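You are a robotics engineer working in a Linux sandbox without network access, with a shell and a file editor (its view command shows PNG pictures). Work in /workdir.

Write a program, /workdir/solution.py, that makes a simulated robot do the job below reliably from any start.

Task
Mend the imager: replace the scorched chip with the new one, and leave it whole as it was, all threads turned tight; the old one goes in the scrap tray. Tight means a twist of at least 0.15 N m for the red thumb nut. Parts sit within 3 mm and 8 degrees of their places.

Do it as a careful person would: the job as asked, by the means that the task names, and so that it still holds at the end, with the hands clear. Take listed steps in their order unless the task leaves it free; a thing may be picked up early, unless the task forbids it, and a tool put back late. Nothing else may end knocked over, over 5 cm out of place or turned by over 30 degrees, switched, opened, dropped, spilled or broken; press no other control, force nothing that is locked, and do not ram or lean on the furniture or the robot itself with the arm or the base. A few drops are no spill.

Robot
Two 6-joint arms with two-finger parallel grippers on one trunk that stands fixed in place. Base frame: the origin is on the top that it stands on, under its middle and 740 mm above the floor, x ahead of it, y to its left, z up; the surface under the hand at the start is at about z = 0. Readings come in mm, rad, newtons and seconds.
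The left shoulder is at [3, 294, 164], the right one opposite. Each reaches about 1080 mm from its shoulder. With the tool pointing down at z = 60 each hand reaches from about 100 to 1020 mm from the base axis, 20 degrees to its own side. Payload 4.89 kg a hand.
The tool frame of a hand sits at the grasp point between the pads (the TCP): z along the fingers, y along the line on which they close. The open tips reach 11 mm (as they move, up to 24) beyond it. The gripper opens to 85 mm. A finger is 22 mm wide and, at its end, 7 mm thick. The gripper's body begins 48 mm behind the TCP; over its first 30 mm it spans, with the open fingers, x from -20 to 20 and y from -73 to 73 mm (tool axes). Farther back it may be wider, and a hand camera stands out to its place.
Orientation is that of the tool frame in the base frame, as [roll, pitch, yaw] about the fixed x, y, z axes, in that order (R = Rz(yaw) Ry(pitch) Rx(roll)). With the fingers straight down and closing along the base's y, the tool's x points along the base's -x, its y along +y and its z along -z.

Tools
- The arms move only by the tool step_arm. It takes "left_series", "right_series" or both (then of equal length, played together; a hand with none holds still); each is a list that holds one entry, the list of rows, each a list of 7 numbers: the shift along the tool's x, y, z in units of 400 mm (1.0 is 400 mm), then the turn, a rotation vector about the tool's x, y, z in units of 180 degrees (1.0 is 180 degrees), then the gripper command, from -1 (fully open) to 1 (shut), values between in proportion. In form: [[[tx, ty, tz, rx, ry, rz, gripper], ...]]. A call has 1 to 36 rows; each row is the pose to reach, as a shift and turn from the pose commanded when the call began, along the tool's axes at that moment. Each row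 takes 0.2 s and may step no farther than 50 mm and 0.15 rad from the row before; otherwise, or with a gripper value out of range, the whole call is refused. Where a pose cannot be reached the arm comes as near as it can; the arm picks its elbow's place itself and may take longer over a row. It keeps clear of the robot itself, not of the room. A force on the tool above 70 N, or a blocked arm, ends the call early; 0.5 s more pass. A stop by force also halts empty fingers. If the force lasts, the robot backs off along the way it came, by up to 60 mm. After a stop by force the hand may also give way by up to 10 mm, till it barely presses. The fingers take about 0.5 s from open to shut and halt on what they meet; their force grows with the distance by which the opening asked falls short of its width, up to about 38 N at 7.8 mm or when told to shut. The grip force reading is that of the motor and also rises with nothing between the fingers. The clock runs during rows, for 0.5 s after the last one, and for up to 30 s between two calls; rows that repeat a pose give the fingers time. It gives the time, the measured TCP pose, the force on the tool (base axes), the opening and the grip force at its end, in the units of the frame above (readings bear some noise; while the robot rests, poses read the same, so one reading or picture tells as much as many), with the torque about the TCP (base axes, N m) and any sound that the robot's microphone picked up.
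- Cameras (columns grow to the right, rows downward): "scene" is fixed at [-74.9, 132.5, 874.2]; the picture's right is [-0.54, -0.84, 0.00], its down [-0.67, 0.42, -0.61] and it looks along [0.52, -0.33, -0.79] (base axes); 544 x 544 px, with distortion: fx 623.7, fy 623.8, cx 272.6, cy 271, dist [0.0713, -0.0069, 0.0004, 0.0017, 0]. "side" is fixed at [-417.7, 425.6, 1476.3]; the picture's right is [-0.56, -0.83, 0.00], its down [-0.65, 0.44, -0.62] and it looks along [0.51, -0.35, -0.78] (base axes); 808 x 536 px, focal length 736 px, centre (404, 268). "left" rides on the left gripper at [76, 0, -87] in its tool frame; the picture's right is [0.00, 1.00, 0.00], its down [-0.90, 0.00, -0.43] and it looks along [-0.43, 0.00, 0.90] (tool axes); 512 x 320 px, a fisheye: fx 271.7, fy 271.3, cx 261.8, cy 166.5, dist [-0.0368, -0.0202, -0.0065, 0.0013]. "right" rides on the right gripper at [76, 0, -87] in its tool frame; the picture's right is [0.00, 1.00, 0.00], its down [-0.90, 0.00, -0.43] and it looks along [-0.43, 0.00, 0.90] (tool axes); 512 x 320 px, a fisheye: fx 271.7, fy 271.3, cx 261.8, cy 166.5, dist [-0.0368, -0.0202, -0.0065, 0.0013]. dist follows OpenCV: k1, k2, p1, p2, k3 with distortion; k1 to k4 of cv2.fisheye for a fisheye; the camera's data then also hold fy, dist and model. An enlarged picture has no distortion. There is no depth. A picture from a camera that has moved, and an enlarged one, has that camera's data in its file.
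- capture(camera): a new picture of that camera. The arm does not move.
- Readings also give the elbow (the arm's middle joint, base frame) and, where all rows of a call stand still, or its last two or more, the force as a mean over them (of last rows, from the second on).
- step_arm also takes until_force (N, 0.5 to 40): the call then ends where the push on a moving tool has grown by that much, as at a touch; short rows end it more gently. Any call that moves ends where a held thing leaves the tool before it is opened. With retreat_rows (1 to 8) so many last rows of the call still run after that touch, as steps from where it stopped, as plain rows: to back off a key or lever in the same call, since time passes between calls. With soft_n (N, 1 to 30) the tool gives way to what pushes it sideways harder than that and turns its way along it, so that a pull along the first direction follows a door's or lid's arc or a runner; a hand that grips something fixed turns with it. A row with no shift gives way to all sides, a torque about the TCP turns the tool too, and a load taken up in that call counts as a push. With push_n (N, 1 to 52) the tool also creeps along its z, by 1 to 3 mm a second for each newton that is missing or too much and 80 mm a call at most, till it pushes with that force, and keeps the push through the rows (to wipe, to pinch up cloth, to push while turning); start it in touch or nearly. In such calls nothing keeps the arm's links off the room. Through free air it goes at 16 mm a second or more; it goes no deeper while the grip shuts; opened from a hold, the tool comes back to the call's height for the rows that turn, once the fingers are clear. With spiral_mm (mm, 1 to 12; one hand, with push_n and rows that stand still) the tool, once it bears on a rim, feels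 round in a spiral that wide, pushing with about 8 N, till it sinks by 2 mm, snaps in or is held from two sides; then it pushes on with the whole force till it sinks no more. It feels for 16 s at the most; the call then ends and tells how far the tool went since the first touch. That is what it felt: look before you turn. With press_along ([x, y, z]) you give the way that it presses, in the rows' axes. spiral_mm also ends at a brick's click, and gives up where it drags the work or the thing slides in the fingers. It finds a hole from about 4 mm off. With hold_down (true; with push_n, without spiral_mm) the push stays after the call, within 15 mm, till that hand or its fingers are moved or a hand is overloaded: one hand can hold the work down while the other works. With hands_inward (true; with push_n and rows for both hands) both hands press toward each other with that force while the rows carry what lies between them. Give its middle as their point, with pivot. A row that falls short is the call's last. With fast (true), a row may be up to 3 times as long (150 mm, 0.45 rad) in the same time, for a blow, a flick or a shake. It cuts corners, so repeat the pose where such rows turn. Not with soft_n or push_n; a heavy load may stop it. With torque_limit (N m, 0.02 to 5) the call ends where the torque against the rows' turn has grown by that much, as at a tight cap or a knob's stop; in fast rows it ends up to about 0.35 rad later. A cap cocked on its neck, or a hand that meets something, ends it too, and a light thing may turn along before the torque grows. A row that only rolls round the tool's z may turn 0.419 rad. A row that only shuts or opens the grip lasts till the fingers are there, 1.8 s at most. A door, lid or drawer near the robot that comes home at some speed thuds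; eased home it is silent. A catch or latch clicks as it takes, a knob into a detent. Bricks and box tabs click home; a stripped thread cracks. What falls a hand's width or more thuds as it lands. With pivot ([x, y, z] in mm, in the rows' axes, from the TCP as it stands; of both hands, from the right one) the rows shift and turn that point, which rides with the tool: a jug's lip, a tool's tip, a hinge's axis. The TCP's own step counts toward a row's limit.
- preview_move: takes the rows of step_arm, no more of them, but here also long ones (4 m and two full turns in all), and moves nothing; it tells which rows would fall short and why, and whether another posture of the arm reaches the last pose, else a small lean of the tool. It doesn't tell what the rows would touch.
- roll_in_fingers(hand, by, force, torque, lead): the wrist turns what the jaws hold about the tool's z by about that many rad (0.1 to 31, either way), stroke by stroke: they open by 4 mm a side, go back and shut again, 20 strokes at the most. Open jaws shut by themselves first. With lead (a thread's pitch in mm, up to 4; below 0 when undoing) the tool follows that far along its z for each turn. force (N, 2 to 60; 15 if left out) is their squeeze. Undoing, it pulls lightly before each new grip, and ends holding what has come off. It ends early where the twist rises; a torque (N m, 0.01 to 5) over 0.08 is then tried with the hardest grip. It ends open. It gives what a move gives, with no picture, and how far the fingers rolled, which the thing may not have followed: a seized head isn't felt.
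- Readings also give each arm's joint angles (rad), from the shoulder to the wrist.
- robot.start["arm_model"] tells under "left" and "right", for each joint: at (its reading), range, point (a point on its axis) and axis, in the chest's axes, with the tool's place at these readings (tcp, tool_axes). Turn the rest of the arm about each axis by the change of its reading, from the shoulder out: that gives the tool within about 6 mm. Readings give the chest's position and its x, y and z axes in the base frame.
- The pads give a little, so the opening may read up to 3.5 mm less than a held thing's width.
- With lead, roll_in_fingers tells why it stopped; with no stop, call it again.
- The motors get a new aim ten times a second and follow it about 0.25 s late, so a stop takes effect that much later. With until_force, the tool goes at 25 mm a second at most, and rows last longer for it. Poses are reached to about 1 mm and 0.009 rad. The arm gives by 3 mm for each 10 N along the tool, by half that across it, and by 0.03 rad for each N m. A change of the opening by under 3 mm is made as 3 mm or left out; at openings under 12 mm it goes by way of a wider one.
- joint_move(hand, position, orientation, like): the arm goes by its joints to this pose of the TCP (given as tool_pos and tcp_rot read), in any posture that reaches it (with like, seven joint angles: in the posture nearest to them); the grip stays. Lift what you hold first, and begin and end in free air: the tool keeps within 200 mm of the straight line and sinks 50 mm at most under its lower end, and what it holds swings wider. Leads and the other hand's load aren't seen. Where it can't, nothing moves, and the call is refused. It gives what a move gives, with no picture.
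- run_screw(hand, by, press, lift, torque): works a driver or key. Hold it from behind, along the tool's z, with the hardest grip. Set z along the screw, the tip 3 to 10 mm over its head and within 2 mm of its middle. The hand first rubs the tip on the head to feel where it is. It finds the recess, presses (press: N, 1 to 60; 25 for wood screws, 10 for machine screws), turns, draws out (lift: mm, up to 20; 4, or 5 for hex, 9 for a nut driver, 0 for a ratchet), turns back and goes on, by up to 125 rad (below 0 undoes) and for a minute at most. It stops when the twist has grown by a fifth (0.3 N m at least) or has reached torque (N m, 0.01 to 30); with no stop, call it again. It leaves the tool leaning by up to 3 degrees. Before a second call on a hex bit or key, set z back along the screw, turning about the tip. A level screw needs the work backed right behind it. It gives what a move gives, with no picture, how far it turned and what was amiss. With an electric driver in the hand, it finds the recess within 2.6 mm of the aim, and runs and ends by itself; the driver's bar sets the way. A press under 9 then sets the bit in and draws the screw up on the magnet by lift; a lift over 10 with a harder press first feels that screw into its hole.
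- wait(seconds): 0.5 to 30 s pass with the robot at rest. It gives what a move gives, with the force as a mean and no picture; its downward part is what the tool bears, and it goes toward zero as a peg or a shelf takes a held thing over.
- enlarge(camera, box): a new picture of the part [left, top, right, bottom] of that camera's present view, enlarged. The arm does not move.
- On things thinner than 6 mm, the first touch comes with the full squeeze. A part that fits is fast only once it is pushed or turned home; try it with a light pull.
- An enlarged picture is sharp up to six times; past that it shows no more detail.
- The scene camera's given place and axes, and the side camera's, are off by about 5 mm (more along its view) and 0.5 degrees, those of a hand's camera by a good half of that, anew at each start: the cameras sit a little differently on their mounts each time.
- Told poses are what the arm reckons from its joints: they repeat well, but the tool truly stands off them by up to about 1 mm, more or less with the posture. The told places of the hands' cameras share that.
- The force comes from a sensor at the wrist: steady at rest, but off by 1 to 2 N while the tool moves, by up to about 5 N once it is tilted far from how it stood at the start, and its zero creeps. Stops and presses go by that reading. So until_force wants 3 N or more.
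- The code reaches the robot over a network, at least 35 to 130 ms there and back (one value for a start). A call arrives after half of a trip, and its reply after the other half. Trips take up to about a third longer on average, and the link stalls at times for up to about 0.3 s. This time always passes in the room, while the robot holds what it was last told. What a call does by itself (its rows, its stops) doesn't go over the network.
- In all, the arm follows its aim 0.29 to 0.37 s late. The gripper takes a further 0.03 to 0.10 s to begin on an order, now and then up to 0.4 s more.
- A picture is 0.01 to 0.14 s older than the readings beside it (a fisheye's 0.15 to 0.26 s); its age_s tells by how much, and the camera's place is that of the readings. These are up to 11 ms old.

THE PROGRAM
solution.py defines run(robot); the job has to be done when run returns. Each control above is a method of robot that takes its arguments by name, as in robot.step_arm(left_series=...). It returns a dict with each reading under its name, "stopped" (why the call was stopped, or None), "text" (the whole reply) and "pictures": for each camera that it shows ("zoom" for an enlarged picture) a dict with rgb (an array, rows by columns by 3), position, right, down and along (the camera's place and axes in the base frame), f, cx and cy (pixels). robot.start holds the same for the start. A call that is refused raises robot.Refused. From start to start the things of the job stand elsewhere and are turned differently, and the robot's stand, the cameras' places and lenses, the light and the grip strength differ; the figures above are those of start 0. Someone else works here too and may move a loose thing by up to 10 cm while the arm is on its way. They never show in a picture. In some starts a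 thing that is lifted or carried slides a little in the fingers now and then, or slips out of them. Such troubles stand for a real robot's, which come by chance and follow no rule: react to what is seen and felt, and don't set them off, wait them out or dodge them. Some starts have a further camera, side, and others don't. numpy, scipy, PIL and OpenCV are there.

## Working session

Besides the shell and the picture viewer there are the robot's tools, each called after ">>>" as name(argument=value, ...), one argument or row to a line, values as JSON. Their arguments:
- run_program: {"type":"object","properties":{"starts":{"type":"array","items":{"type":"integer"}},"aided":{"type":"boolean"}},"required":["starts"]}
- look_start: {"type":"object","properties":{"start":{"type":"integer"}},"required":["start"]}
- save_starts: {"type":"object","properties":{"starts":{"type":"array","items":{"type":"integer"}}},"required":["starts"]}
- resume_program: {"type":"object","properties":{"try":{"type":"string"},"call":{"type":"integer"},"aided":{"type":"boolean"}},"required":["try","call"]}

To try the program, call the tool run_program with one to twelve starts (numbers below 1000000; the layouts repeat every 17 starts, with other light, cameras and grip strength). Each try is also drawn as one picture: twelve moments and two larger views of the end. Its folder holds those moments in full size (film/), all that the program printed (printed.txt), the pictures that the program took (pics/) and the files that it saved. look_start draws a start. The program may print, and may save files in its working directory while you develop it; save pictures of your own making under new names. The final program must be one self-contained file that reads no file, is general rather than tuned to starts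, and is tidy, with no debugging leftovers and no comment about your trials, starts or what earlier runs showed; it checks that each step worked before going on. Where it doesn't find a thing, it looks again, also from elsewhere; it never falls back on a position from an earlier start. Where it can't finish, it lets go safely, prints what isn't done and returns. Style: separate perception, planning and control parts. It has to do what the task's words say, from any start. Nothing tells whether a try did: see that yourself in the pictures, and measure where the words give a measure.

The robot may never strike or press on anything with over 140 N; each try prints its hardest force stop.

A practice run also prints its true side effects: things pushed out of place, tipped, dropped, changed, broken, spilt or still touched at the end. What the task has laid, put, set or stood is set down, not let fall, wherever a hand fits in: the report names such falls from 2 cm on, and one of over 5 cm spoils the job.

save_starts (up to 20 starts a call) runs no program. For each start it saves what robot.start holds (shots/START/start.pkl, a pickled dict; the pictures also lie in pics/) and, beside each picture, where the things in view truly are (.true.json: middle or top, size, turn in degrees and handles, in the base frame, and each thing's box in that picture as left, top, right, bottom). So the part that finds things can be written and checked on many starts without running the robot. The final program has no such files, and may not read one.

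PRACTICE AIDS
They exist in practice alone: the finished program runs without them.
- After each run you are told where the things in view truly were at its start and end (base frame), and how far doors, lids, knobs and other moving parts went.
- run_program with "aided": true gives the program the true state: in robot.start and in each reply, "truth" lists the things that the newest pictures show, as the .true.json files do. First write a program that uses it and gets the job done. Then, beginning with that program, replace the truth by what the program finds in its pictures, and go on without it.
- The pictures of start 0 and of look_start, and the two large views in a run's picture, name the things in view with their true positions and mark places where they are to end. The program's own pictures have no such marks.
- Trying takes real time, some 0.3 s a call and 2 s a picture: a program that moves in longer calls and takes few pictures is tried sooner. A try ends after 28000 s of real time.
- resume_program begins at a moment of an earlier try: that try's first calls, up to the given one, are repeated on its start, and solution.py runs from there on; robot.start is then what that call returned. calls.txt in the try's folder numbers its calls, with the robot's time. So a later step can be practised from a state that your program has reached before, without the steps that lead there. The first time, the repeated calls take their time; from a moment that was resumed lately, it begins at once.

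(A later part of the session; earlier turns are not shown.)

View /workdir/pics/a.png

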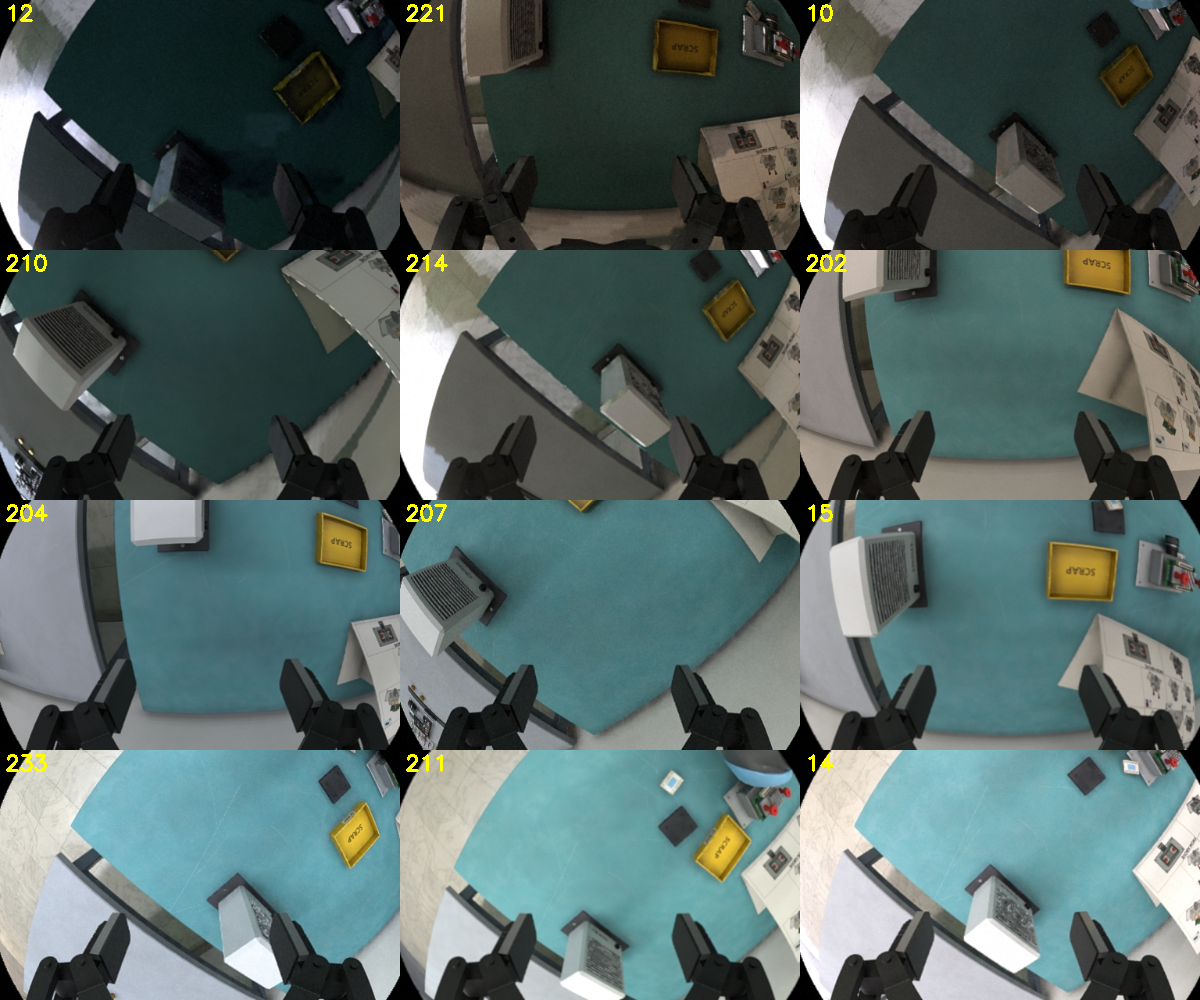

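```bash
cd /workdir; wc -l src/*; cat src/00_head* src/10_geometry* src/20_things*
```

```text
   30 src/00_head.py
  159 src/10_geometry.py
  193 src/20_things.py
  116 src/30_view.py
   91 src/33_ground.py
  256 src/35_fit.py
  234 src/50_planning.py
  108 src/60_arm.py
  317 src/70_skills.py
  163 src/80_job.py
 1667 total
"""Mend the imager: swap its scorched chip for the new one and put it together again.

The right hand does the work and looks with its own camera. Each part is found in pictures,
carried, and looked at again where it was put; a step that did not work is done anew.
"""

import itertools
from contextlib import contextmanager, suppress
from dataclasses import dataclass, field
from functools import cache, cached_property

import cv2
import numpy as np
from numpy.linalg import inv, norm
from scipy import ndimage
from scipy.spatial.transform import Rotation


class Mishap(Exception):
    """A step went wrong in a way that another attempt may put right."""


class Cramped(Mishap):
    """The arm was in its own way."""


class Failure(Exception):
    """The job cannot be carried on."""


# --------------------------------------------------------------------------------------
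# Geometry: poses are 4 x 4 matrices, lengths are mm, angles are rad
# --------------------------------------------------------------------------------------

UP = np.array([0.0, 0.0, 1.0])


def unit(vector):
    return np.asarray(vector, float) / norm(vector)


def pose(place=(0, 0, 0), turn=(0, 0, 0)):
    """A pose from a place and either a rotation vector or a rotation matrix."""
    matrix = np.eye(4)
    turn = np.asarray(turn, float)
    matrix[:3, :3] = turn if turn.ndim == 2 else cv2.Rodrigues(turn)[0]
    matrix[:3, 3] = place
    return matrix


def level(x, y, z, yaw):
    return pose((x, y, z), (0, 0, yaw))


def raised(matrix, by):
    return pose(by * UP) @ matrix


def apply(matrix, points):
    return np.asarray(points, float) @ matrix[:3, :3].T + matrix[:3, 3]


def yaw_of(matrix):
    return np.arctan2(matrix[1, 0], matrix[0, 0])


def turn_of(matrix):
    return Rotation.from_matrix(matrix[:3, :3]).as_rotvec()


def angle_between(first, second):
    return np.arccos(np.clip(np.dot(first, second), -1, 1))


def difference(first, second):
    """How far two poses are apart, and by what angle."""
    step = inv(first) @ second
    return norm(step[:3, 3]), norm(turn_of(step))


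def moved(matrix, frame, by):
    """A pose shifted along and turned about the axes of another frame."""
    return frame @ pose(by[:3], by[3:]) @ inv(frame) @ matrix


def directions(count):
    """Unit vectors that are spread evenly over all directions."""
    height = np.linspace(1, -1, count)
    angle, radius = np.pi * (3 - np.sqrt(5)) * np.arange(count), np.sqrt(1 - height ** 2)
    return np.column_stack([radius * np.cos(angle), radius * np.sin(angle), height])


class Shape:
    """A rigid body made of boxes and upright drums, with the edges that a camera can see.

    A box is (x, y, length, width, bottom, top) and a drum is (x, y, radius, bottom, top).
    Rings (x, y, z, radius) and frames (x, y, z, length, width) are outlines on level faces.
    Blocks are boxes that take up room but have no edges of their own.
    """

    SPACING = 1.5
    SIDES = directions(90)

    def __init__(self, boxes=(), drums=(), rings=(), frames=(), blocks=()):
        self.boxes = [(np.array([x - l / 2, y - w / 2, z0]), np.array([x + l / 2, y + w / 2, z1]))
                      for x, y, l, w, z0, z1 in [*boxes, *blocks]]
        self.drums = list(drums)
        self.pieces = [np.array(list(itertools.product(*zip(low, high)))) for low, high in self.boxes]
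        rims = [np.vstack([self._ring(x, y, z, r) for z in (z0, z1)]) for x, y, r, z0, z1 in drums]
        self.pieces += [rim[:, :3] for rim in rims]
        self.corners = np.vstack(self.pieces)
        self.centre = (self.corners.min(0) + self.corners.max(0)) / 2
        self.radius = norm(self.corners - self.centre, axis=1).max()
        lines = rims + [self._ring(*ring) for ring in rings]
        for x, y, z, l, w in [*frames, *((x, y, z, l, w) for x, y, l, w, z0, z1 in boxes for z in (z0, z1))]:
            corners = [(x + i * l / 2, y + j * w / 2, z) for i, j in ((1, 1), (-1, 1), (-1, -1), (1, -1))]
            lines += [self._line(corners[k - 1], corners[k]) for k in range(4)]
        lines += [self._line((x + i * l / 2, y + j * w / 2, z0), (x + i * l / 2, y + j * w / 2, z1))
                  for x, y, l, w, z0, z1 in boxes if z1 - z0 > 4 for i in (1, -1) for j in (1, -1)]
        self.lines = np.vstack(lines)
        self.outline = self.lines[::1 + len(self.lines) // 100, :3]

    def _line(self, start, end):
        start, end = np.array(start, float), np.array(end, float)
        count = max(1, round(norm(end - start) / self.SPACING))
        share = (np.arange(count)[:, None] + 0.5) / count
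        return np.hstack([start + share * (end - start), np.tile(unit(end - start), (count, 1))])

    def _ring(self, x, y, z, radius):
        angle = np.linspace(0, 2 * np.pi, max(20, round(2 * np.pi * radius / self.SPACING)), endpoint=False)
        cos, sin, flat = np.cos(angle), np.sin(angle), np.zeros_like(angle)
        return np.column_stack([x + radius * cos, y + radius * sin, flat + z, -sin, cos, flat])

    def hides(self, points, eye, margin=-0.15):
        """Which points this shape, grown by the margin, hides from the eye (all in its own frame)."""
        ray = eye - points
        ray[np.abs(ray) < 1e-9] = 1e-9
        hidden = np.zeros(len(points), bool)
        for low, high in self.boxes:
            first, second = (low - margin - points) / ray, (high + margin - points) / ray
            enter, leave = np.minimum(first, second).max(1), np.maximum(first, second).min(1)
            hidden |= np.maximum(enter, 0) < np.minimum(leave, 1)
        for x, y, radius, bottom, top in self.drums:
            offset = points[:, :2] - (x, y)
            square = (ray[:, :2] ** 2).sum(1)
            middle = -(offset * ray[:, :2]).sum(1) / square
            half = np.sqrt(np.maximum(middle ** 2 - ((offset ** 2).sum(1) - (radius + margin) ** 2) / square, 0))
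            first, second = (bottom - margin - points[:, 2]) / ray[:, 2], (top + margin - points[:, 2]) / ray[:, 2]
            enter = np.maximum(middle - half, np.minimum(first, second))
            leave = np.minimum(middle + half, np.maximum(first, second))
            hidden |= np.maximum(enter, 0) < np.minimum(leave, 1)
        return hidden

    def contains(self, points):
        return self.hides(points, points + 1e-3, margin=-1)

    def edges_seen_from(self, eye):
        """Rows of a point on a visible edge and that edge's direction."""
        lines = [self.lines]
        for x, y, radius, bottom, top in self.drums:
            away = np.hypot(eye[0] - x, eye[1] - y)
            if away > 2 * radius:
                for side in (1, -1):
                    angle = np.arctan2(eye[1] - y, eye[0] - x) + side * np.arccos(radius / away)
                    limb = (x + radius * np.cos(angle), y + radius * np.sin(angle))
                    lines.append(self._line((*limb, bottom), (*limb, top)))
        lines = np.vstack(lines)
        return lines[~self.hides(lines[:, :3], eye)]

    @cached_property
    def sketches(self):
        """A few points of the visible edges, measured from the centre, as seen from each side."""
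        seen = [self.edges_seen_from(self.centre + 300 * side) for side in self.SIDES]
        sketches = np.array([lines[np.linspace(0, len(lines) - 1, 72).astype(int)] for lines in seen])
        sketches[..., :3] -= self.centre
        return sketches

    def resting(self, turn):
        """Its pose when it lies turned like that on the level z = 0, with its centre over the origin."""
        turned = pose(turn=turn)
        return pose((*-apply(turned, self.centre)[:2], -apply(turned, self.corners)[:, 2].min()), turn)


def pieces_of(things):
    """The corners of the convex pieces of some (shape, pose) pairs, the lowest piece first."""
    return sorted((apply(where, piece) for shape, where in things for piece in shape.pieces),
                  key=lambda corners: corners[:, 2].max())


# --------------------------------------------------------------------------------------
# The things of the job, and the hand
# --------------------------------------------------------------------------------------

STUD_X = 37.0
STUD_TOP = 94.5
NUT_ON_STUD = 5.0  # how far above its seat a nut rests before its thread has caught
PITCH = 0.8
TRAY_FLOOR = 4.0
LOOSE_HEIGHT = 32.0  # no loose thing that someone may have moved stands taller
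FULL_GAP = 85.0
CAMERA = (76, 0, -87)  # about where the hand camera is in the tool frame


@dataclass(frozen=True)
class Grip:
    """A way to hold a part: the point between the pads, and how far the fingertips reach past it."""

    pinch: tuple
    depth: float
    width: float
    turn: float
    seats: bool = True  # whether it holds the part steadily enough to fit it

    @property
    def opening(self):
        return self.width + 16


@dataclass(eq=False)
class Thing:
    """Something to be found or moved. Its pose is where it was last seen or put, if that is known."""

    name: str
    shape: Shape
    tone: tuple  # bounds of its redness, blueness and brightness, set against the table's
    skin: list  # points that show this tone from most sides
    grips: list = ()
    seat: np.ndarray = None  # its place in the imager
    lies: list = ()  # the turns in which it can lie other than upright
    round: bool = False
    reversible: bool = False  # it is the same upside down
    pose: np.ndarray = None
    rests: list = field(init=False)

    def __post_init__(self):
        self.skin = np.array(self.skin, float)
        self.rests = [self.shape.resting(turn) for turn in [(0, 0, 0), *self.lies]]

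    @property
    def centre(self):
        return apply(self.pose, self.shape.centre)

    def apart(self, first, second):
        """How far its centre is in one pose from where it is in another."""
        return norm(apply(first, self.shape.centre) - apply(second, self.shape.centre))

    def alike(self, where, reference):
        """Of the poses that look the same as the given one, that which is turned most like the reference."""
        middle = pose(self.shape.centre)
        if self.round:
            back = where[:3, :3].T @ reference[:3, :3]
            return where @ level(0, 0, 0, np.arctan2(back[1, 0] - back[0, 1], back[0, 0] + back[1, 1]))
        if self.reversible and where[2, 2] < 0:
            where = where @ middle @ pose(turn=(np.pi, 0, 0)) @ inv(middle)
        return min((where, where @ level(0, 0, 0, np.pi)), key=lambda same: difference(same, reference)[1])


def mirrored(x, y, *rest):
    return [(i * x, j * y, *rest) for i in (1, -1) for j in (1, -1)]


def at_studs(*rest):
    return [(STUD_X, 0, *rest), (-STUD_X, 0, *rest)]


def lattice(xs, ys, zs):
    return list(itertools.product(xs, ys, zs))


def grips(pinch, depth, width, turns=(0, np.pi), seats=True):
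    return [Grip(pinch, depth, width, turn, seats) for turn in turns]


def slab(width):
    return Shape(boxes=[(0, 0, 90, width, 0, 8)],
                 rings=[ring for z in (0, 8) for ring in (*at_studs(z, 3.25), (0, 0, z, 8))])


def chip(name, tone):
    return Thing(name, Shape(boxes=[(0, 0, 41.4, 31.4, 0, 9.7)], frames=[(0, 0, 9.8, 22, 13)]), tone,
                 lattice((-16.5, 16.5), (-9, 0, 9), (7,)) + lattice((-5, 5), (-12, 12), (7,)),
                 grips((0, 0, 6), 3, 32) + grips((0, 0, 6), 3, 42, (np.pi / 2, -np.pi / 2), seats=False),
                 pose(52 * UP), [(np.pi / 2, 0, 0), (-np.pi / 2, 0, 0), (0, np.pi / 2, 0), (np.pi, 0, 0)])


def nut(side):
    return Thing("thumb nut", Shape(drums=[(0, 0, 11.25, 22, 32), (0, 0, 5.1, 3, 22), (0, 0, 7.45, 0, 3)],
                                    rings=[(0, 0, 0, 2.67), (0, 0, 32, 2.67)]),
                 RED, lattice((-5, 5), (-5, 5), (27,)) + lattice((0,), (0,), (2, 7, 12, 17)),
                 grips((0, 0, 27), 6, 22, np.arange(12) * np.pi / 6), pose((side * STUD_X, 0, 85)),
                 [(0, 1.4, 0), (np.pi, 0, 0)], round=True)


RED = ((0.85, -0.5, -3), (4, 0.35, 1.5))
BASE_PLATE, BODY, LENS = (0, 0, 170, 100, 0, 6.5), (0, 0, 108, 70, 8, 49), (0, -60, 38, 50, 10, 50)
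CHAMFERED = [(0, 0, 167, 97, 6.5, 8), (0, 0, 102, 64, 49, 52)]
CONNECTORS = [(0, 23.5, 56, 8, 2, 13), (0, -23.5, 56, 8, 2, 13)]


class Kit:
    """All things of the job."""

    def __init__(self):
        self.whole = Thing(
            "imager", Shape(boxes=[BASE_PLATE, BODY, (0, 0, 112, 56, 70, 72), (0, 0, 92, 34, 80, 85)],
                            drums=at_studs(11.25, 107, 117)),
            RED, [(side * STUD_X + x, y, 113) for side in (1, -1) for x in (-4, 4) for y in (-4, 4)])
        self.housing = Thing(
            "housing", Shape(boxes=[BASE_PLATE, BODY, *mirrored(23.4, 14.85, 2.2, 9, 52, 55.3),
                                    *mirrored(19.9, 18.35, 9, 2.2, 52, 55.3)],
                             drums=at_studs(4.5, 52, 59.3) + at_studs(2.45, 59.3, STUD_TOP),
                             rings=mirrored(76.4, 40.4, 8.5, 3), blocks=[*CHAMFERED, LENS],
                             frames=[(0, 0, 8, 167, 97), (0, 0, 52, 102, 64), (0, 0, 52, 24, 16)]), (), [])
        self.tray = Thing(
            "scrap tray", Shape(frames=[(0, 0, 0, 130, 100), (0, 0, 25, 130, 100), (0, 0, 25, 123, 93),
                                        (0, 0, TRAY_FLOOR, 123, 93)],
                                blocks=[(0, 0, 130, 100, 0, TRAY_FLOOR)]
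                                + [(side * 63, 0, 3, 99, 0, 25) for side in (1, -1)]
                                + [(0, side * 48, 129, 3, 0, 25) for side in (1, -1)]),
            ((0.4, -3, -1.5), (1.0, -0.55, 1)), lattice((-52, -20, 20, 52), (-37, 37), (12,)))
        self.old_chip = chip("scorched chip", ((0.47, -0.5, -2), (0.9, -0.06, -0.1)))
        self.new_chip = chip("new chip", ((0.22, -0.4, -0.4), (0.65, 0.1, 2)))
        self.frame = Thing("contact frame", slab(36), ((0.42, -0.8, -1.2), (0.85, -0.25, 1)),
                           lattice((-28, -16, 16, 28), (-11, 11), (4,)), grips((0, 0, 5), 3.5, 36),
                           pose(62 * UP), [(np.pi / 2, 0, 0)], reversible=True)
        self.board = Thing(
            "driver board", Shape(boxes=[(0, 0, 112, 56, 0, 2), *CONNECTORS, *mirrored(44, 21, 11, 9, 2, 3.4)],
                                  rings=[*at_studs(2, 3.25), (0, 0, 2, 8)],
                                  frames=[(0, side * 23.5, 13, 50, 3) for side in (1, -1)]),
            ((-0.8, -1, -2), (0.2, -0.2, 0.4)), lattice((-48, -28, -16, 16, 28, 48), (-8, 8), (1,)),
            grips((0, 0, 7), 4.8, 55), pose(70 * UP), [(np.pi, 0, 0)])
        self.plate = Thing("backing plate", slab(28), ((-0.4, 0.24, -2), (0.4, 1, 0.6)),
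                           lattice((-28, -16, 16, 28), (-8, 8), (4,)),
                           grips((0, 0, 5), 3, 28) + grips((44, 0, 5), 1.7, 28, seats=False)
                           + grips((-44, 0, 5), 1.7, 28, seats=False),
                           pose(72 * UP), [(np.pi / 2, 0, 0)], reversible=True)
        self.cooler = Thing(
            "cooler", Shape(boxes=[(0, 0, 92, 34, 0, 5), *((k * 4.55, 0, 1.5, 34, 5, 20) for k in range(-4, 5))],
                            rings=at_studs(0, 3.25) + at_studs(5, 3.25)),
            ((0.24, -0.2, -1), (0.6, 0.15, 2)), lattice((-42, -28, 28, 42), (-10, 10), (3,)),
            grips((0, 0, 12), 6.7, 34), pose(80 * UP), [(np.pi, 0, 0), (np.pi / 2, 0, 0)])
        self.nuts = [nut(1), nut(-1)]
        self.stack = [self.frame, self.board, self.plate, self.cooler]
        self.built_in = [self.old_chip, *self.stack, *self.nuts]
        self.all = [self.housing, self.tray, self.new_chip, *self.built_in]

    def assemble(self, imager):
        """Take the imager to stand whole at a pose."""
        self.housing.pose = imager
        for part in self.built_in:
            part.pose = self.seat_of(part)

    def seat_of(self, part):
        return self.housing.pose @ part.seat

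    def placed(self, but=None):
        """The (shape, pose) pairs of the things whose places are known."""
        return [(thing.shape, thing.pose) for thing in self.all if thing is not but and thing.pose is not None]


def tip_reach(gap):
    """How far the fingertips stand beyond the TCP at an opening."""
    return np.sqrt(57.1 ** 2 - (gap / 2 - 5) ** 2) - 32.2


def fingers(gap):
    """The boxes of the fingers, their links and the palm at an opening, in the tool frame."""
    tip = tip_reach(gap)
    return [(0, 0, 44, 130, -80, -42)] + [box for side in (1, -1) for box in (
        (0, side * (gap / 2 + 4), 22, 8, tip - 38, tip),
        (0, side * (gap / 2 + 10), 24, 8, tip - 38, tip - 12),
        (0, side * (gap / 2 + 16), 38, 30, tip - 70, tip - 36))]


@cache
def hand_points(gap):
    """Points on the outline of the whole hand, with its camera and wrist, in the tool frame."""
    body = Shape(boxes=[(0, 0, 40, 146, -80, -48), (80, 0, 44, 40, -125, -78), (-45, 0, 24, 50, -125, -80)],
                 drums=[(0, 0, 42, -140, -80), (0, 0, 42, -200, -170), (0, 0, 65, -300, -230)])
    return np.vstack([Shape(boxes=fingers(gap)).lines[::2, :3], body.lines[::7, :3]])
```

```bash
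cd /workdir; cat src/30_view* src/33_ground*
```

```text
# --------------------------------------------------------------------------------------
# Perception: pictures
# --------------------------------------------------------------------------------------

TABLE_TONE = ((-0.22, -0.16, -9), (0.17, 0.16, 9))
BEARINGS = 8


def sample(image, pixels):
    pixels = np.asarray(pixels, np.float32)
    return cv2.remap(image, pixels[..., 0], pixels[..., 1], cv2.INTER_LINEAR).astype(float)


class View:
    """An undistorted picture of the hand camera, with where the hand stood and how wide it was open."""

    def __init__(self, picture, tool, gap, mount):
        self.rgb = picture["rgb"]
        self.focal = picture["f"]
        self.centre = np.array([picture["cx"], picture["cy"]])
        self.size = np.array(self.rgb.shape[1::-1])
        axes = np.column_stack([picture["right"], picture["down"], picture["along"]])
        self.told = pose(picture["position"], Rotation.from_matrix(axes).as_matrix())
        self.hand = (Shape(boxes=fingers(gap)), tool)
        self.remount(mount)
        smooth = self.blurred(0.9)
        self.slopes = [np.int16(cv2.Sobel(smooth, cv2.CV_32F, 1 - k, k, scale=8).round()) for k in (0, 1)]
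        self.grain = max(16, np.median(norm(np.dstack(self.slopes).astype(np.float32), axis=2)))

    def blurred(self, by):
        return cv2.GaussianBlur(self.rgb.astype(np.float32), (0, 0), by)

    def remount(self, mount):
        """Correct the camera's told pose by how it truly sits on its mount."""
        self.camera = self.told @ mount
        self.eye = self.camera[:3, 3]

    def project(self, points):
        seen = (points - self.eye) @ self.camera[:3, :3]
        return self.focal * seen[..., :2] / np.maximum(seen[..., 2:], 1.0) + self.centre

    def cells(self, points):
        """The row and column that show each point; those outside of the picture fall on its border."""
        pixels = np.clip(self.project(points) + 0.5, 0, self.size - 1).astype(int)
        return pixels[..., 1], pixels[..., 0]

    def screen(self, things):
        """For each pixel, the height below which some (shape, pose) pairs may hide what lies there."""
        heights = np.full(self.rgb.shape[:2], -np.inf, np.float32)
        for piece in pieces_of(things):
            outline = cv2.convexHull(self.project(piece).astype(np.int32))
            cv2.fillConvexPoly(heights, outline, float(piece[:, 2].max()))
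        return heights

    @cached_property
    def open(self):
        """Which pixels lie inside the border and beside the fingers."""
        return np.pad(np.isinf(self.screen([self.hand]))[2:-2, 2:-2], 2)

    @cached_property
    def tone(self):
        """Redness, blueness and brightness, set against the table's so that the light drops out."""
        red, green, blue = cv2.split(np.log(self.blurred(1.3) + 4))
        tone = np.dstack([red - green, blue - green, green])
        table = (tone[..., 0] < -0.2) & (np.abs(tone[..., 1]) < 0.22)
        return np.float16(tone - (np.median(tone[table], axis=0) if table.any() else 0))

    def tinted(self, bounds):
        return (cv2.inRange(np.float32(self.tone), *bounds) > 0) & self.open

    @cached_property
    def edge_distances(self):
        """For each bearing, how far each pixel is from an edge that runs that way."""
        edges = cv2.Canny(*self.slopes, 1.5 * self.grain, 3 * self.grain, L2gradient=True) > 0
        by_x, by_y = np.float32(self.slopes)
        doubled = np.arctan2(-2 * (by_x * by_y).sum(2), (by_y ** 2 - by_x ** 2).sum(2))
        runs = [edges & (np.cos(doubled - 2 * np.pi * k / BEARINGS) > 0.78) for k in range(BEARINGS)]
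        return np.uint8([cv2.distanceTransform(np.uint8(~run), cv2.DIST_L2, 3).clip(0, 255).round() for run in runs])

    def shows(self, points, others=()):
        """Which points are in the picture, hidden neither by the hand nor by other (shape, pose) pairs."""
        pixels = self.project(points)
        shown = ((pixels > 3) & (pixels < self.size - 4)).all(1)
        for shape, where in [self.hand, *others]:
            back = inv(where)
            shown[shown] = ~shape.hides(apply(back, points[shown]), apply(back, self.eye), margin=0.4)
        return shown

    def match(self, shape, where, reach, others=()):
        """Seek each visible edge of a shape in the picture, up to so many pixels to either side.

        Gives the edge points (shape frame), their normals in the picture, where along these the
        picture's edge lies, how far that is from the shape's edge, and its clearness (0 to 1).
        """
        lines = shape.edges_seen_from(apply(inv(where), self.eye))
        points, ways = np.hsplit(lines[self.shows(apply(where, lines[:, :3]), others)], 2)
        if not len(points):
            return points, np.zeros((0, 2)), np.zeros(0), np.zeros(0), np.zeros(0)
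        pixels = self.project(apply(where, points))
        along = self.project(apply(where, points + 0.1 * ways)) - pixels
        normals = along[:, ::-1] * (1, -1) / np.maximum(norm(along, axis=1, keepdims=True), 1e-9)
        steps = np.arange(-reach - 0.5, reach + 0.51, 0.5)
        probes = pixels[:, None] + steps[:, None] * normals[:, None]
        by_x, by_y = (sample(slope, probes) for slope in self.slopes)
        nx, ny = normals[:, 0, None, None], normals[:, 1, None, None]
        across, askew = ((by_x * nx + by_y * ny) ** 2).sum(2), ((by_x * ny - by_y * nx) ** 2).sum(2)
        strength = np.sqrt(np.maximum(across - 3 * askew, 0))
        before, here, after = strength[:, :-2], strength[:, 1:-1], strength[:, 2:]
        clear = (here >= before) * (here > after) * here ** 2 / (here ** 2 + (3 * self.grain) ** 2)
        merit = clear * here ** 0.25 * np.exp(-(steps[1:-1] / reach) ** 2)
        best = (np.arange(len(points)), merit.argmax(1))
        bend = np.minimum(before[best] - 2 * here[best] + after[best], -1e-6)
        offsets = steps[1:-1][best[1]] + np.clip(0.25 * (before[best] - after[best]) / bend, -0.25, 0.25)
        return points, normals, (pixels * normals).sum(1) + offsets, offsets, clear[best]


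# --------------------------------------------------------------------------------------
# Perception: a map of heights
# --------------------------------------------------------------------------------------

CELL = 2.0
MAP_CORNER = np.array([-150.0, -800.0])
MAP_SIZE = (500, 560)
MAP = np.dstack([*(np.indices(MAP_SIZE) * CELL + MAP_CORNER[:, None, None]), np.zeros(MAP_SIZE)])


def under(grid, points):
    """What a map holds below each point."""
    index = np.clip((points[..., :2] - MAP_CORNER) / CELL + 0.5, 0, np.array(MAP_SIZE) - 1).astype(int)
    return grid[index[..., 0], index[..., 1]]


def overlap(heights, points):
    """How far some points would have to rise to be clear; below zero if they are."""
    return (under(heights, points) - points[..., 2]).max(-1)


def distance_from(place):
    return norm(MAP[..., :2] - place[:2], axis=2)


def distance_to(mask):
    return cv2.distanceTransform((~mask).astype(np.uint8), cv2.DIST_L2, 5) * CELL


def widened(heights, margin):
    width = 1 + 2 * round(margin / CELL)
    return cv2.dilate(heights, cv2.getStructuringElement(cv2.MORPH_ELLIPSE, (width, width)))


def heights_of(things):
    """A map of the tops of some (shape, pose) pairs."""
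    heights = np.zeros(MAP_SIZE, np.float32)
    for piece in pieces_of(things):
        outline = np.round(16 * (piece[:, 1::-1] - MAP_CORNER[::-1]) / CELL).astype(np.int32)
        cv2.fillConvexPoly(heights, cv2.convexHull(outline), float(piece[:, 2].max()), shift=4)
    return heights


class Ground:
    """Where the table has been seen bare, and how high to reckon with whatever else stands on it."""

    TALLEST = 280

    def __init__(self, arm_base):
        self.trunk, self.shoulder = distance_from(np.zeros(2)) < 45, distance_from(arm_base) < 70
        self.ceiling = np.where(self.shoulder, 90, self.TALLEST).astype(np.float32)
        self.barred = np.zeros(MAP_SIZE, bool)
        self.tall = self.trunk | self.shoulder
        self.strange = np.zeros(MAP_SIZE, np.float32)

    def carve(self, view):
        """Nothing reaches up into a line of sight that ends on the bare table."""
        table = ndimage.binary_opening(view.tinted(TABLE_TONE), iterations=2)
        near = distance_from(view.eye) < 1.5 * view.eye[2]
        for height in range(0, self.TALLEST, 12):
            cells = near & (self.ceiling > height)
            self.ceiling[cells] = np.where(table[view.cells(MAP[cells] + height * UP)], height, self.ceiling[cells])

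    def learn(self, views, things):
        """Take in some views. What is neither table nor a known thing is low if it is narrow, and tall if wide."""
        for view in views:
            self.carve(view)
        self.ceiling[distance_to(heights_of(things) > 0) < 5] = 0
        self.ceiling[self.trunk] = self.TALLEST
        taken = ndimage.binary_opening(self.ceiling > 0, iterations=3, border_value=1) | self.shoulder
        self.tall = taken & (distance_to(distance_to(~taken) > 42) < 60) | self.trunk
        self.strange = np.where(self.tall, self.ceiling, np.float32(11) * taken)

    @property
    def low(self):
        """Where the things of the job may be."""
        return distance_to(self.tall) > 12

    def nearest_wall(self, place):
        """The nearest spot that no look has yet shown to be anything but a wall."""
        away = np.where((self.strange == self.TALLEST) & ~self.trunk, distance_from(place), np.inf)
        return MAP[np.unravel_index(away.argmin(), MAP_SIZE)]

    def bar(self, place, radius):
        """Put nothing more where something unseen was in the way."""
        self.barred |= distance_from(place) < radius

    def heights(self, things):
        return np.maximum(self.strange, heights_of(things))
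```

```bash
cd /workdir; cat src/35_fit*
```

```text
# --------------------------------------------------------------------------------------
# Perception: finding things in pictures
# --------------------------------------------------------------------------------------

ANY_WAY = (3, 3, 3, 0.1, 0.1, 0.1)
LEVEL = (3, 3, 1e-3, 1e-5, 1e-5, 0.1)
IN_FINGERS = (3, 0.4, 2, 0.01, 0.06, 0.01)


def adjust(views, things, spread, others=(), reaches=(6, 4, 3, 2)):
    """Find the numbers that best lay shapes on the edges in the views.

    things(numbers) gives the (shape, pose) pairs; spread tells how far each number may well be from 0.
    """
    spread = np.asarray(spread, float)
    scaled = np.zeros(len(spread))
    for reach in reaches:
        placed = things(scaled * spread)
        matches = [(k, view, view.match(*thing, reach, [*others, *placed[:k], *placed[k + 1:]]))
                   for view in views for k, thing in enumerate(placed)]

        def misses(trial):
            tried = things(trial * spread)
            return np.concatenate([(view.project(apply(tried[k][1], points)) * normals).sum(1) - goal
                                   for k, view, (points, normals, goal, _, _) in matches])

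        clear = np.concatenate([match[4] for _, _, match in matches])
        for _ in range(3):
            miss = misses(scaled)
            slopes = np.column_stack([(misses(scaled + step) - miss) / 1e-2 for step in 1e-2 * np.eye(len(spread))])
            weights = 0.3 * clear / (1 + (miss / (0.3 * reach)) ** 2)
            scaled -= np.linalg.solve(slopes.T @ (weights[:, None] * slopes) + np.eye(len(spread)),
                                      slopes.T @ (weights * miss) + scaled)
    return scaled * spread


def agreement(views, shape, where, others=()):
    """The share of a shape's visible edges that the views bear out; less if most of them are hidden."""
    matches = [view.match(shape, where, 2, others) for view in views]
    merit = np.concatenate([clear * (np.abs(offsets) < 1.6) for _, _, _, offsets, clear in matches])
    facing = sum(len(shape.edges_seen_from(apply(inv(where), view.eye))) for view in views)
    return merit.sum() / max(len(merit), 0.7 * facing)


def tint(views, thing, where, others=()):
    """The share of a thing's visible skin that has its tone."""
    points = apply(where, thing.skin)
    tinted = np.concatenate([view.tinted(thing.tone)[view.cells(points[view.shows(points, others)])]
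                             for view in views])
    return tinted.mean() if len(tinted) else 0.5


def attitude(thing, ups):
    """How likely a thing is to lie with such directions of its own upward: best upright, or else on a flat side."""
    ups = np.asarray(ups)[..., None, :]
    if thing.round:
        ups = np.stack([-np.hypot(ups[..., 0], ups[..., 1]), 0 * ups[..., 1], ups[..., 2]], -1)
    elif thing.reversible:
        ups = np.abs(ups)
    off = angle_between((ups * [rest[2, :3] for rest in thing.rests]).sum(-1), 1)
    return ((1 - 0.2 * np.tanh(off / 0.5) ** 2) * ([1] + [0.93] * len(thing.lies))).max(-1)


def soundness(thing, where, others):
    """A thing neither lies inside others nor floats higher than something unknown below could hold it."""
    outline = apply(where, thing.shape.outline)
    core = outline + 2.5 * (apply(where, thing.shape.centre) - outline) / thing.shape.radius
    inside = core[:, 2] < -1.5
    for shape, there in others:
        inside |= shape.contains(apply(inv(there), core))
    floating = -overlap(widened(heights_of(others), 2), outline)
    return 1 / (1 + (inside.mean() / 0.2) ** 2) / (1 + (max(0, floating - 11) / 10) ** 2)


@dataclass
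class Sighting:
    pose: np.ndarray
    merit: float


def refine(views, thing, guess, spread, others=(), axes=np.eye(3)):
    """Lay a thing on the views from a close guess, letting it shift along and turn about the given axes."""
    frame = pose(apply(guess, thing.shape.centre), axes)
    by = adjust(views, lambda trial: [(thing.shape, moved(guess, frame, trial))], spread, others)
    where = moved(guess, frame, by)
    toned = min(1, 0.3 + 1.2 * tint(views, thing, where, others))
    return Sighting(where, agreement(views, thing.shape, where, others) * toned)


def find_lying(views, thing, guess, others):
    """Refine a guess at a thing that lies somewhere, and weigh how well it could lie so."""
    seen = refine(views, thing, guess, ANY_WAY if thing.grips else LEVEL, others)
    return Sighting(seen.pose, seen.merit * attitude(thing, seen.pose[2, :3]) * soundness(thing, seen.pose, others))


class Swarm:
    """Many rough guesses at a thing's pose, which are weighed all at once."""

    def __init__(self, views, thing, turns, centres, others=(), support=None):
        self.views, self.thing, self.turns, self.centres, self.support = views, thing, turns, centres, support
        self.priors = np.ones(len(centres))
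        self.tints = [cv2.GaussianBlur(view.tinted(thing.tone).astype(np.float32), (0, 0), 1.5) for view in views]
        self.screens = [np.where(view.open, view.screen(others) - 4, np.inf) for view in views]

    def _placed(self, offsets):
        return offsets @ self.turns.transpose(0, 2, 1) + self.centres[:, None]

    def weigh(self, slack):
        """Sort the guesses by how near their edges lie to the pictures', and by how they cover the thing's tone."""
        shape = self.thing.shape
        skin = self._placed(self.thing.skin - shape.centre)
        outline = self._placed(shape.outline - shape.centre)
        around = self._placed(1.7 * (shape.outline[::4] - shape.centre))
        hits, counts = np.zeros((2, 3, len(self.centres)))
        for view, tinted, screen in zip(self.views, self.tints, self.screens):
            toward = view.eye - self.centres
            sketch = shape.sketches[((toward[:, None] @ self.turns)[:, 0] @ shape.SIDES.T).argmax(1)]
            edges = self._placed(sketch[..., :3])
            along = view.project(self._placed(sketch[..., :3] + sketch[..., 3:])) - view.project(edges)
            bearing = np.round(np.arctan2(along[..., 1], along[..., 0]) * BEARINGS / np.pi).astype(int) % BEARINGS
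            leeway = 0.7 + slack * view.focal / norm(toward, axis=1, keepdims=True)
            for k, points in enumerate((edges, skin, around)):
                cells = view.cells(points)
                shown = points[..., 2] > screen[cells]
                found = tinted[cells] if k else 1 / (1 + (view.edge_distances[(bearing, *cells)] / leeway) ** 2)
                hits[k] += (shown * found).mean(1)
                counts[k] += shown.mean(1)
        on_edges, on_skin, on_around = hits / (counts + 0.4)
        priors = 1 - 0.6 * on_around ** 2
        if self.support is not None:
            priors *= plausibility(outline, self.support, 4 + 2 * slack)
        order = np.argsort(-on_edges * (0.25 + on_skin) * priors * attitude(self.thing, self.turns[:, 2]))
        self.turns, self.centres, self.priors = self.turns[order], self.centres[order], priors[order]

    def leaders(self, count, apart, turned):
        """The best guesses that differ from all better ones by so many mm or such an angle, half at most in a spot."""
        free, chosen = np.ones(len(self.centres), bool), []
        while free.any() and len(chosen) < count:
            k = free.argmax()
            chosen.append(k)
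            away = norm(self.centres - self.centres[k], axis=1)
            cosines = np.einsum("nij,ij->nj", self.turns, self.turns[k])
            same = (away < apart) & (cosines[:, 2] > np.cos(turned))
            if not self.thing.round:
                same &= np.abs(cosines[:, 0]) > np.cos(turned)
            free &= ~same & (away > 30 if (away[chosen] < 30).sum() >= count / 2 else True)
        return chosen

    def breed(self, count, slack, spread, random):
        """Replace the guesses by the leading ones and scattered copies of them."""
        turned = slack / self.thing.shape.radius
        parents = self.leaders(count, 2 * slack, min(3 * turned, 0.6))
        scatter = random.normal(size=(30, len(parents), 6)) * random.random((30, 1, 1)) * (np.array(spread) > 0.01)
        scatter[0] = 0
        scatter, parents = scatter.reshape(-1, 6), np.tile(parents, 30)
        self.centres = self.centres[parents] + slack * scatter[:, :3]
        self.turns = Rotation.from_rotvec(1.5 * turned * scatter[:, 3:]).as_matrix() @ self.turns[parents]

    def pose(self, index):
        return pose(self.centres[index], self.turns[index]) @ pose(-self.thing.shape.centre)


def plausibility(outlines, support, slack):
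    """A thing neither floats nor lies inside others, and is likelier low than high."""
    clearance = outlines[..., 2] - under(support, outlines)
    amiss = np.maximum(clearance.min(-1), 0) + np.maximum(-np.median(clearance, axis=-1), 0)
    return 1 / (1 + (amiss / slack) ** 2) / (1 + outlines[..., 2].min(-1) / 500)


def likely_centres(views, thing, others, support, region):
    """Points in a region where the centre of a thing could be, and how well its tone shows round each."""
    spots = MAP[::2, ::2][region[::2, ::2]]
    tops = under(widened(support, min(thing.shape.radius / 2, 25)), spots)
    lying = [apply(rest, thing.shape.centre)[2] for rest in thing.rests]
    centres = np.vstack([spots[z < tops + max(lying) + 3] + z * UP for z in np.arange(min(lying), 135, 6)])
    centres = centres[centres[:, 2] > under(support, centres)]
    reach = norm(thing.skin - thing.shape.centre, axis=1).min()
    hits = count = 0
    for view in views:
        width = 3 + 2 * int(reach * view.focal / view.eye[2])
        tinted = cv2.morphologyEx(view.tinted(thing.tone).astype(np.uint8), cv2.MORPH_OPEN, np.ones((3, 3)))
        cells = view.cells(centres)
        shown = view.open[cells] * (centres[:, 2] > view.screen(others)[cells]).astype(float)
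        hits += shown * cv2.dilate(tinted, np.ones((width, width)))[cells]
        count += shown
    return centres, (hits / (count + 0.5)) ** 6 / (1 + (centres[:, 2] / 30) ** 2)


def search(views, thing, others, region):
    """Sightings of a thing that lies in a region of the map, on the table or on others; the likeliest first."""
    spread = ANY_WAY if thing.grips else LEVEL
    support = widened(heights_of(others if thing.grips else []), 2)
    centres, chances = likely_centres(views, thing, others, support, region)
    if not chances.sum():
        return []
    random, count = np.random.default_rng(0), 6000
    rests = random.choice([rest[:3, :3] for rest in thing.rests + thing.rests[:1] * 2], count)
    tilts = random.normal(size=(count, 3)) * random.choice([0, 0.15, 0.5], (count, 1)) * bool(thing.grips)
    yaws = random.uniform(-np.pi, np.pi, (count, 1)) * UP
    swarm = Swarm(views, thing, (Rotation.from_rotvec(tilts) * Rotation.from_rotvec(yaws)).as_matrix() @ rests,
                  centres[random.choice(len(centres), count, p=chances / chances.sum())], others, support)
    swarm.weigh(5)
    for parents, slack in ((120, 6), (80, 5), (50, 4), (40, 3), (30, 2.2), (24, 1.6), (20, 1.1)):
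        swarm.breed(parents, slack, spread, random)
        swarm.weigh(0.6 * slack)
    leaders = swarm.leaders(10, 4, 0.25)
    sightings = [find_lying(views, thing, swarm.pose(k), others) for k in leaders]
    return [sightings[k] for k in np.argsort(-swarm.priors[leaders] * [seen.merit for seen in sightings])]


def find_in_hand(view, part, expected, pinch, others):
    """A held part may have slid along the pads and swung about the point where they pinch it."""
    tool = view.hand[1]
    frame = pose(apply(expected, pinch), tool[:3, :3])
    guesses = np.array([moved(expected, frame, (x, 0, z, 0, swing, 0)) for x, z, swing in itertools.product(
        np.arange(-15, 15.1, 1.5), np.arange(-3, 12.1, 1.5), np.arange(-0.56, 0.57, 0.07))])
    swarm = Swarm([view], part, guesses[:, :3, :3], guesses[:, :3, :3] @ part.shape.centre + guesses[:, :3, 3])
    swarm.weigh(0.8)
    unmoved, *slid = [refine([view], part, guess, IN_FINGERS, others, tool[:3, :3])
                      for guess in [expected, *map(swarm.pose, swarm.leaders(8, 2.5, 0.12))]]
    best = max(slid, key=lambda seen: seen.merit)
    return best if best.merit > 1.08 * unmoved.merit else unmoved


def settled(views, thing, seen, others):
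    """The sighting made level on the table or in the tray, if the views bear that out as well."""
    centre = apply(seen.pose, thing.shape.centre)
    for floor in (0, TRAY_FLOOR):
        if seen.pose[2, 2] > np.cos(0.2) and abs(centre[2] - floor - thing.shape.centre[2]) < 2.5:
            flat = refine(views, thing, level(*centre[:2], floor, yaw_of(seen.pose)) @ thing.rests[0], LEVEL, others)
            if flat.merit > 0.92 * seen.merit:
                return flat
    return seen


def lens_forward(views, imager):
    """The imager's outline looks the same from both sides; its dark lens tells which is the front."""
    def brightness(where):
        points = apply(where, lattice((-8, 0, 8), (-62, -70, -78), (32,)))
        return np.median([view.tone[..., 2][view.cells(point)] for view in views for point in points
                          if view.open[view.cells(point)]] or [0])
    return min((imager, imager @ level(0, 0, 0, np.pi)), key=brightness)


def calibrate(views, things, imager, mount, reaches):
    """How the camera sits on its mount, and where the imager stands, from views round the latter."""
    def placed(numbers):
        for view in views:
            view.remount(mount @ pose(numbers[:3], numbers[3:6]))
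        return [(shape, imager @ level(*numbers[6:8], 0, numbers[8]) @ seat) for shape, seat in things]

    numbers = adjust(views, placed, (2, 2, 2, 0.005, 0.005, 0.005, 3, 3, 0.03), reaches=reaches)
    placed(numbers)
    return mount @ pose(numbers[:3], numbers[3:6]), imager @ level(*numbers[6:8], 0, numbers[8])
```

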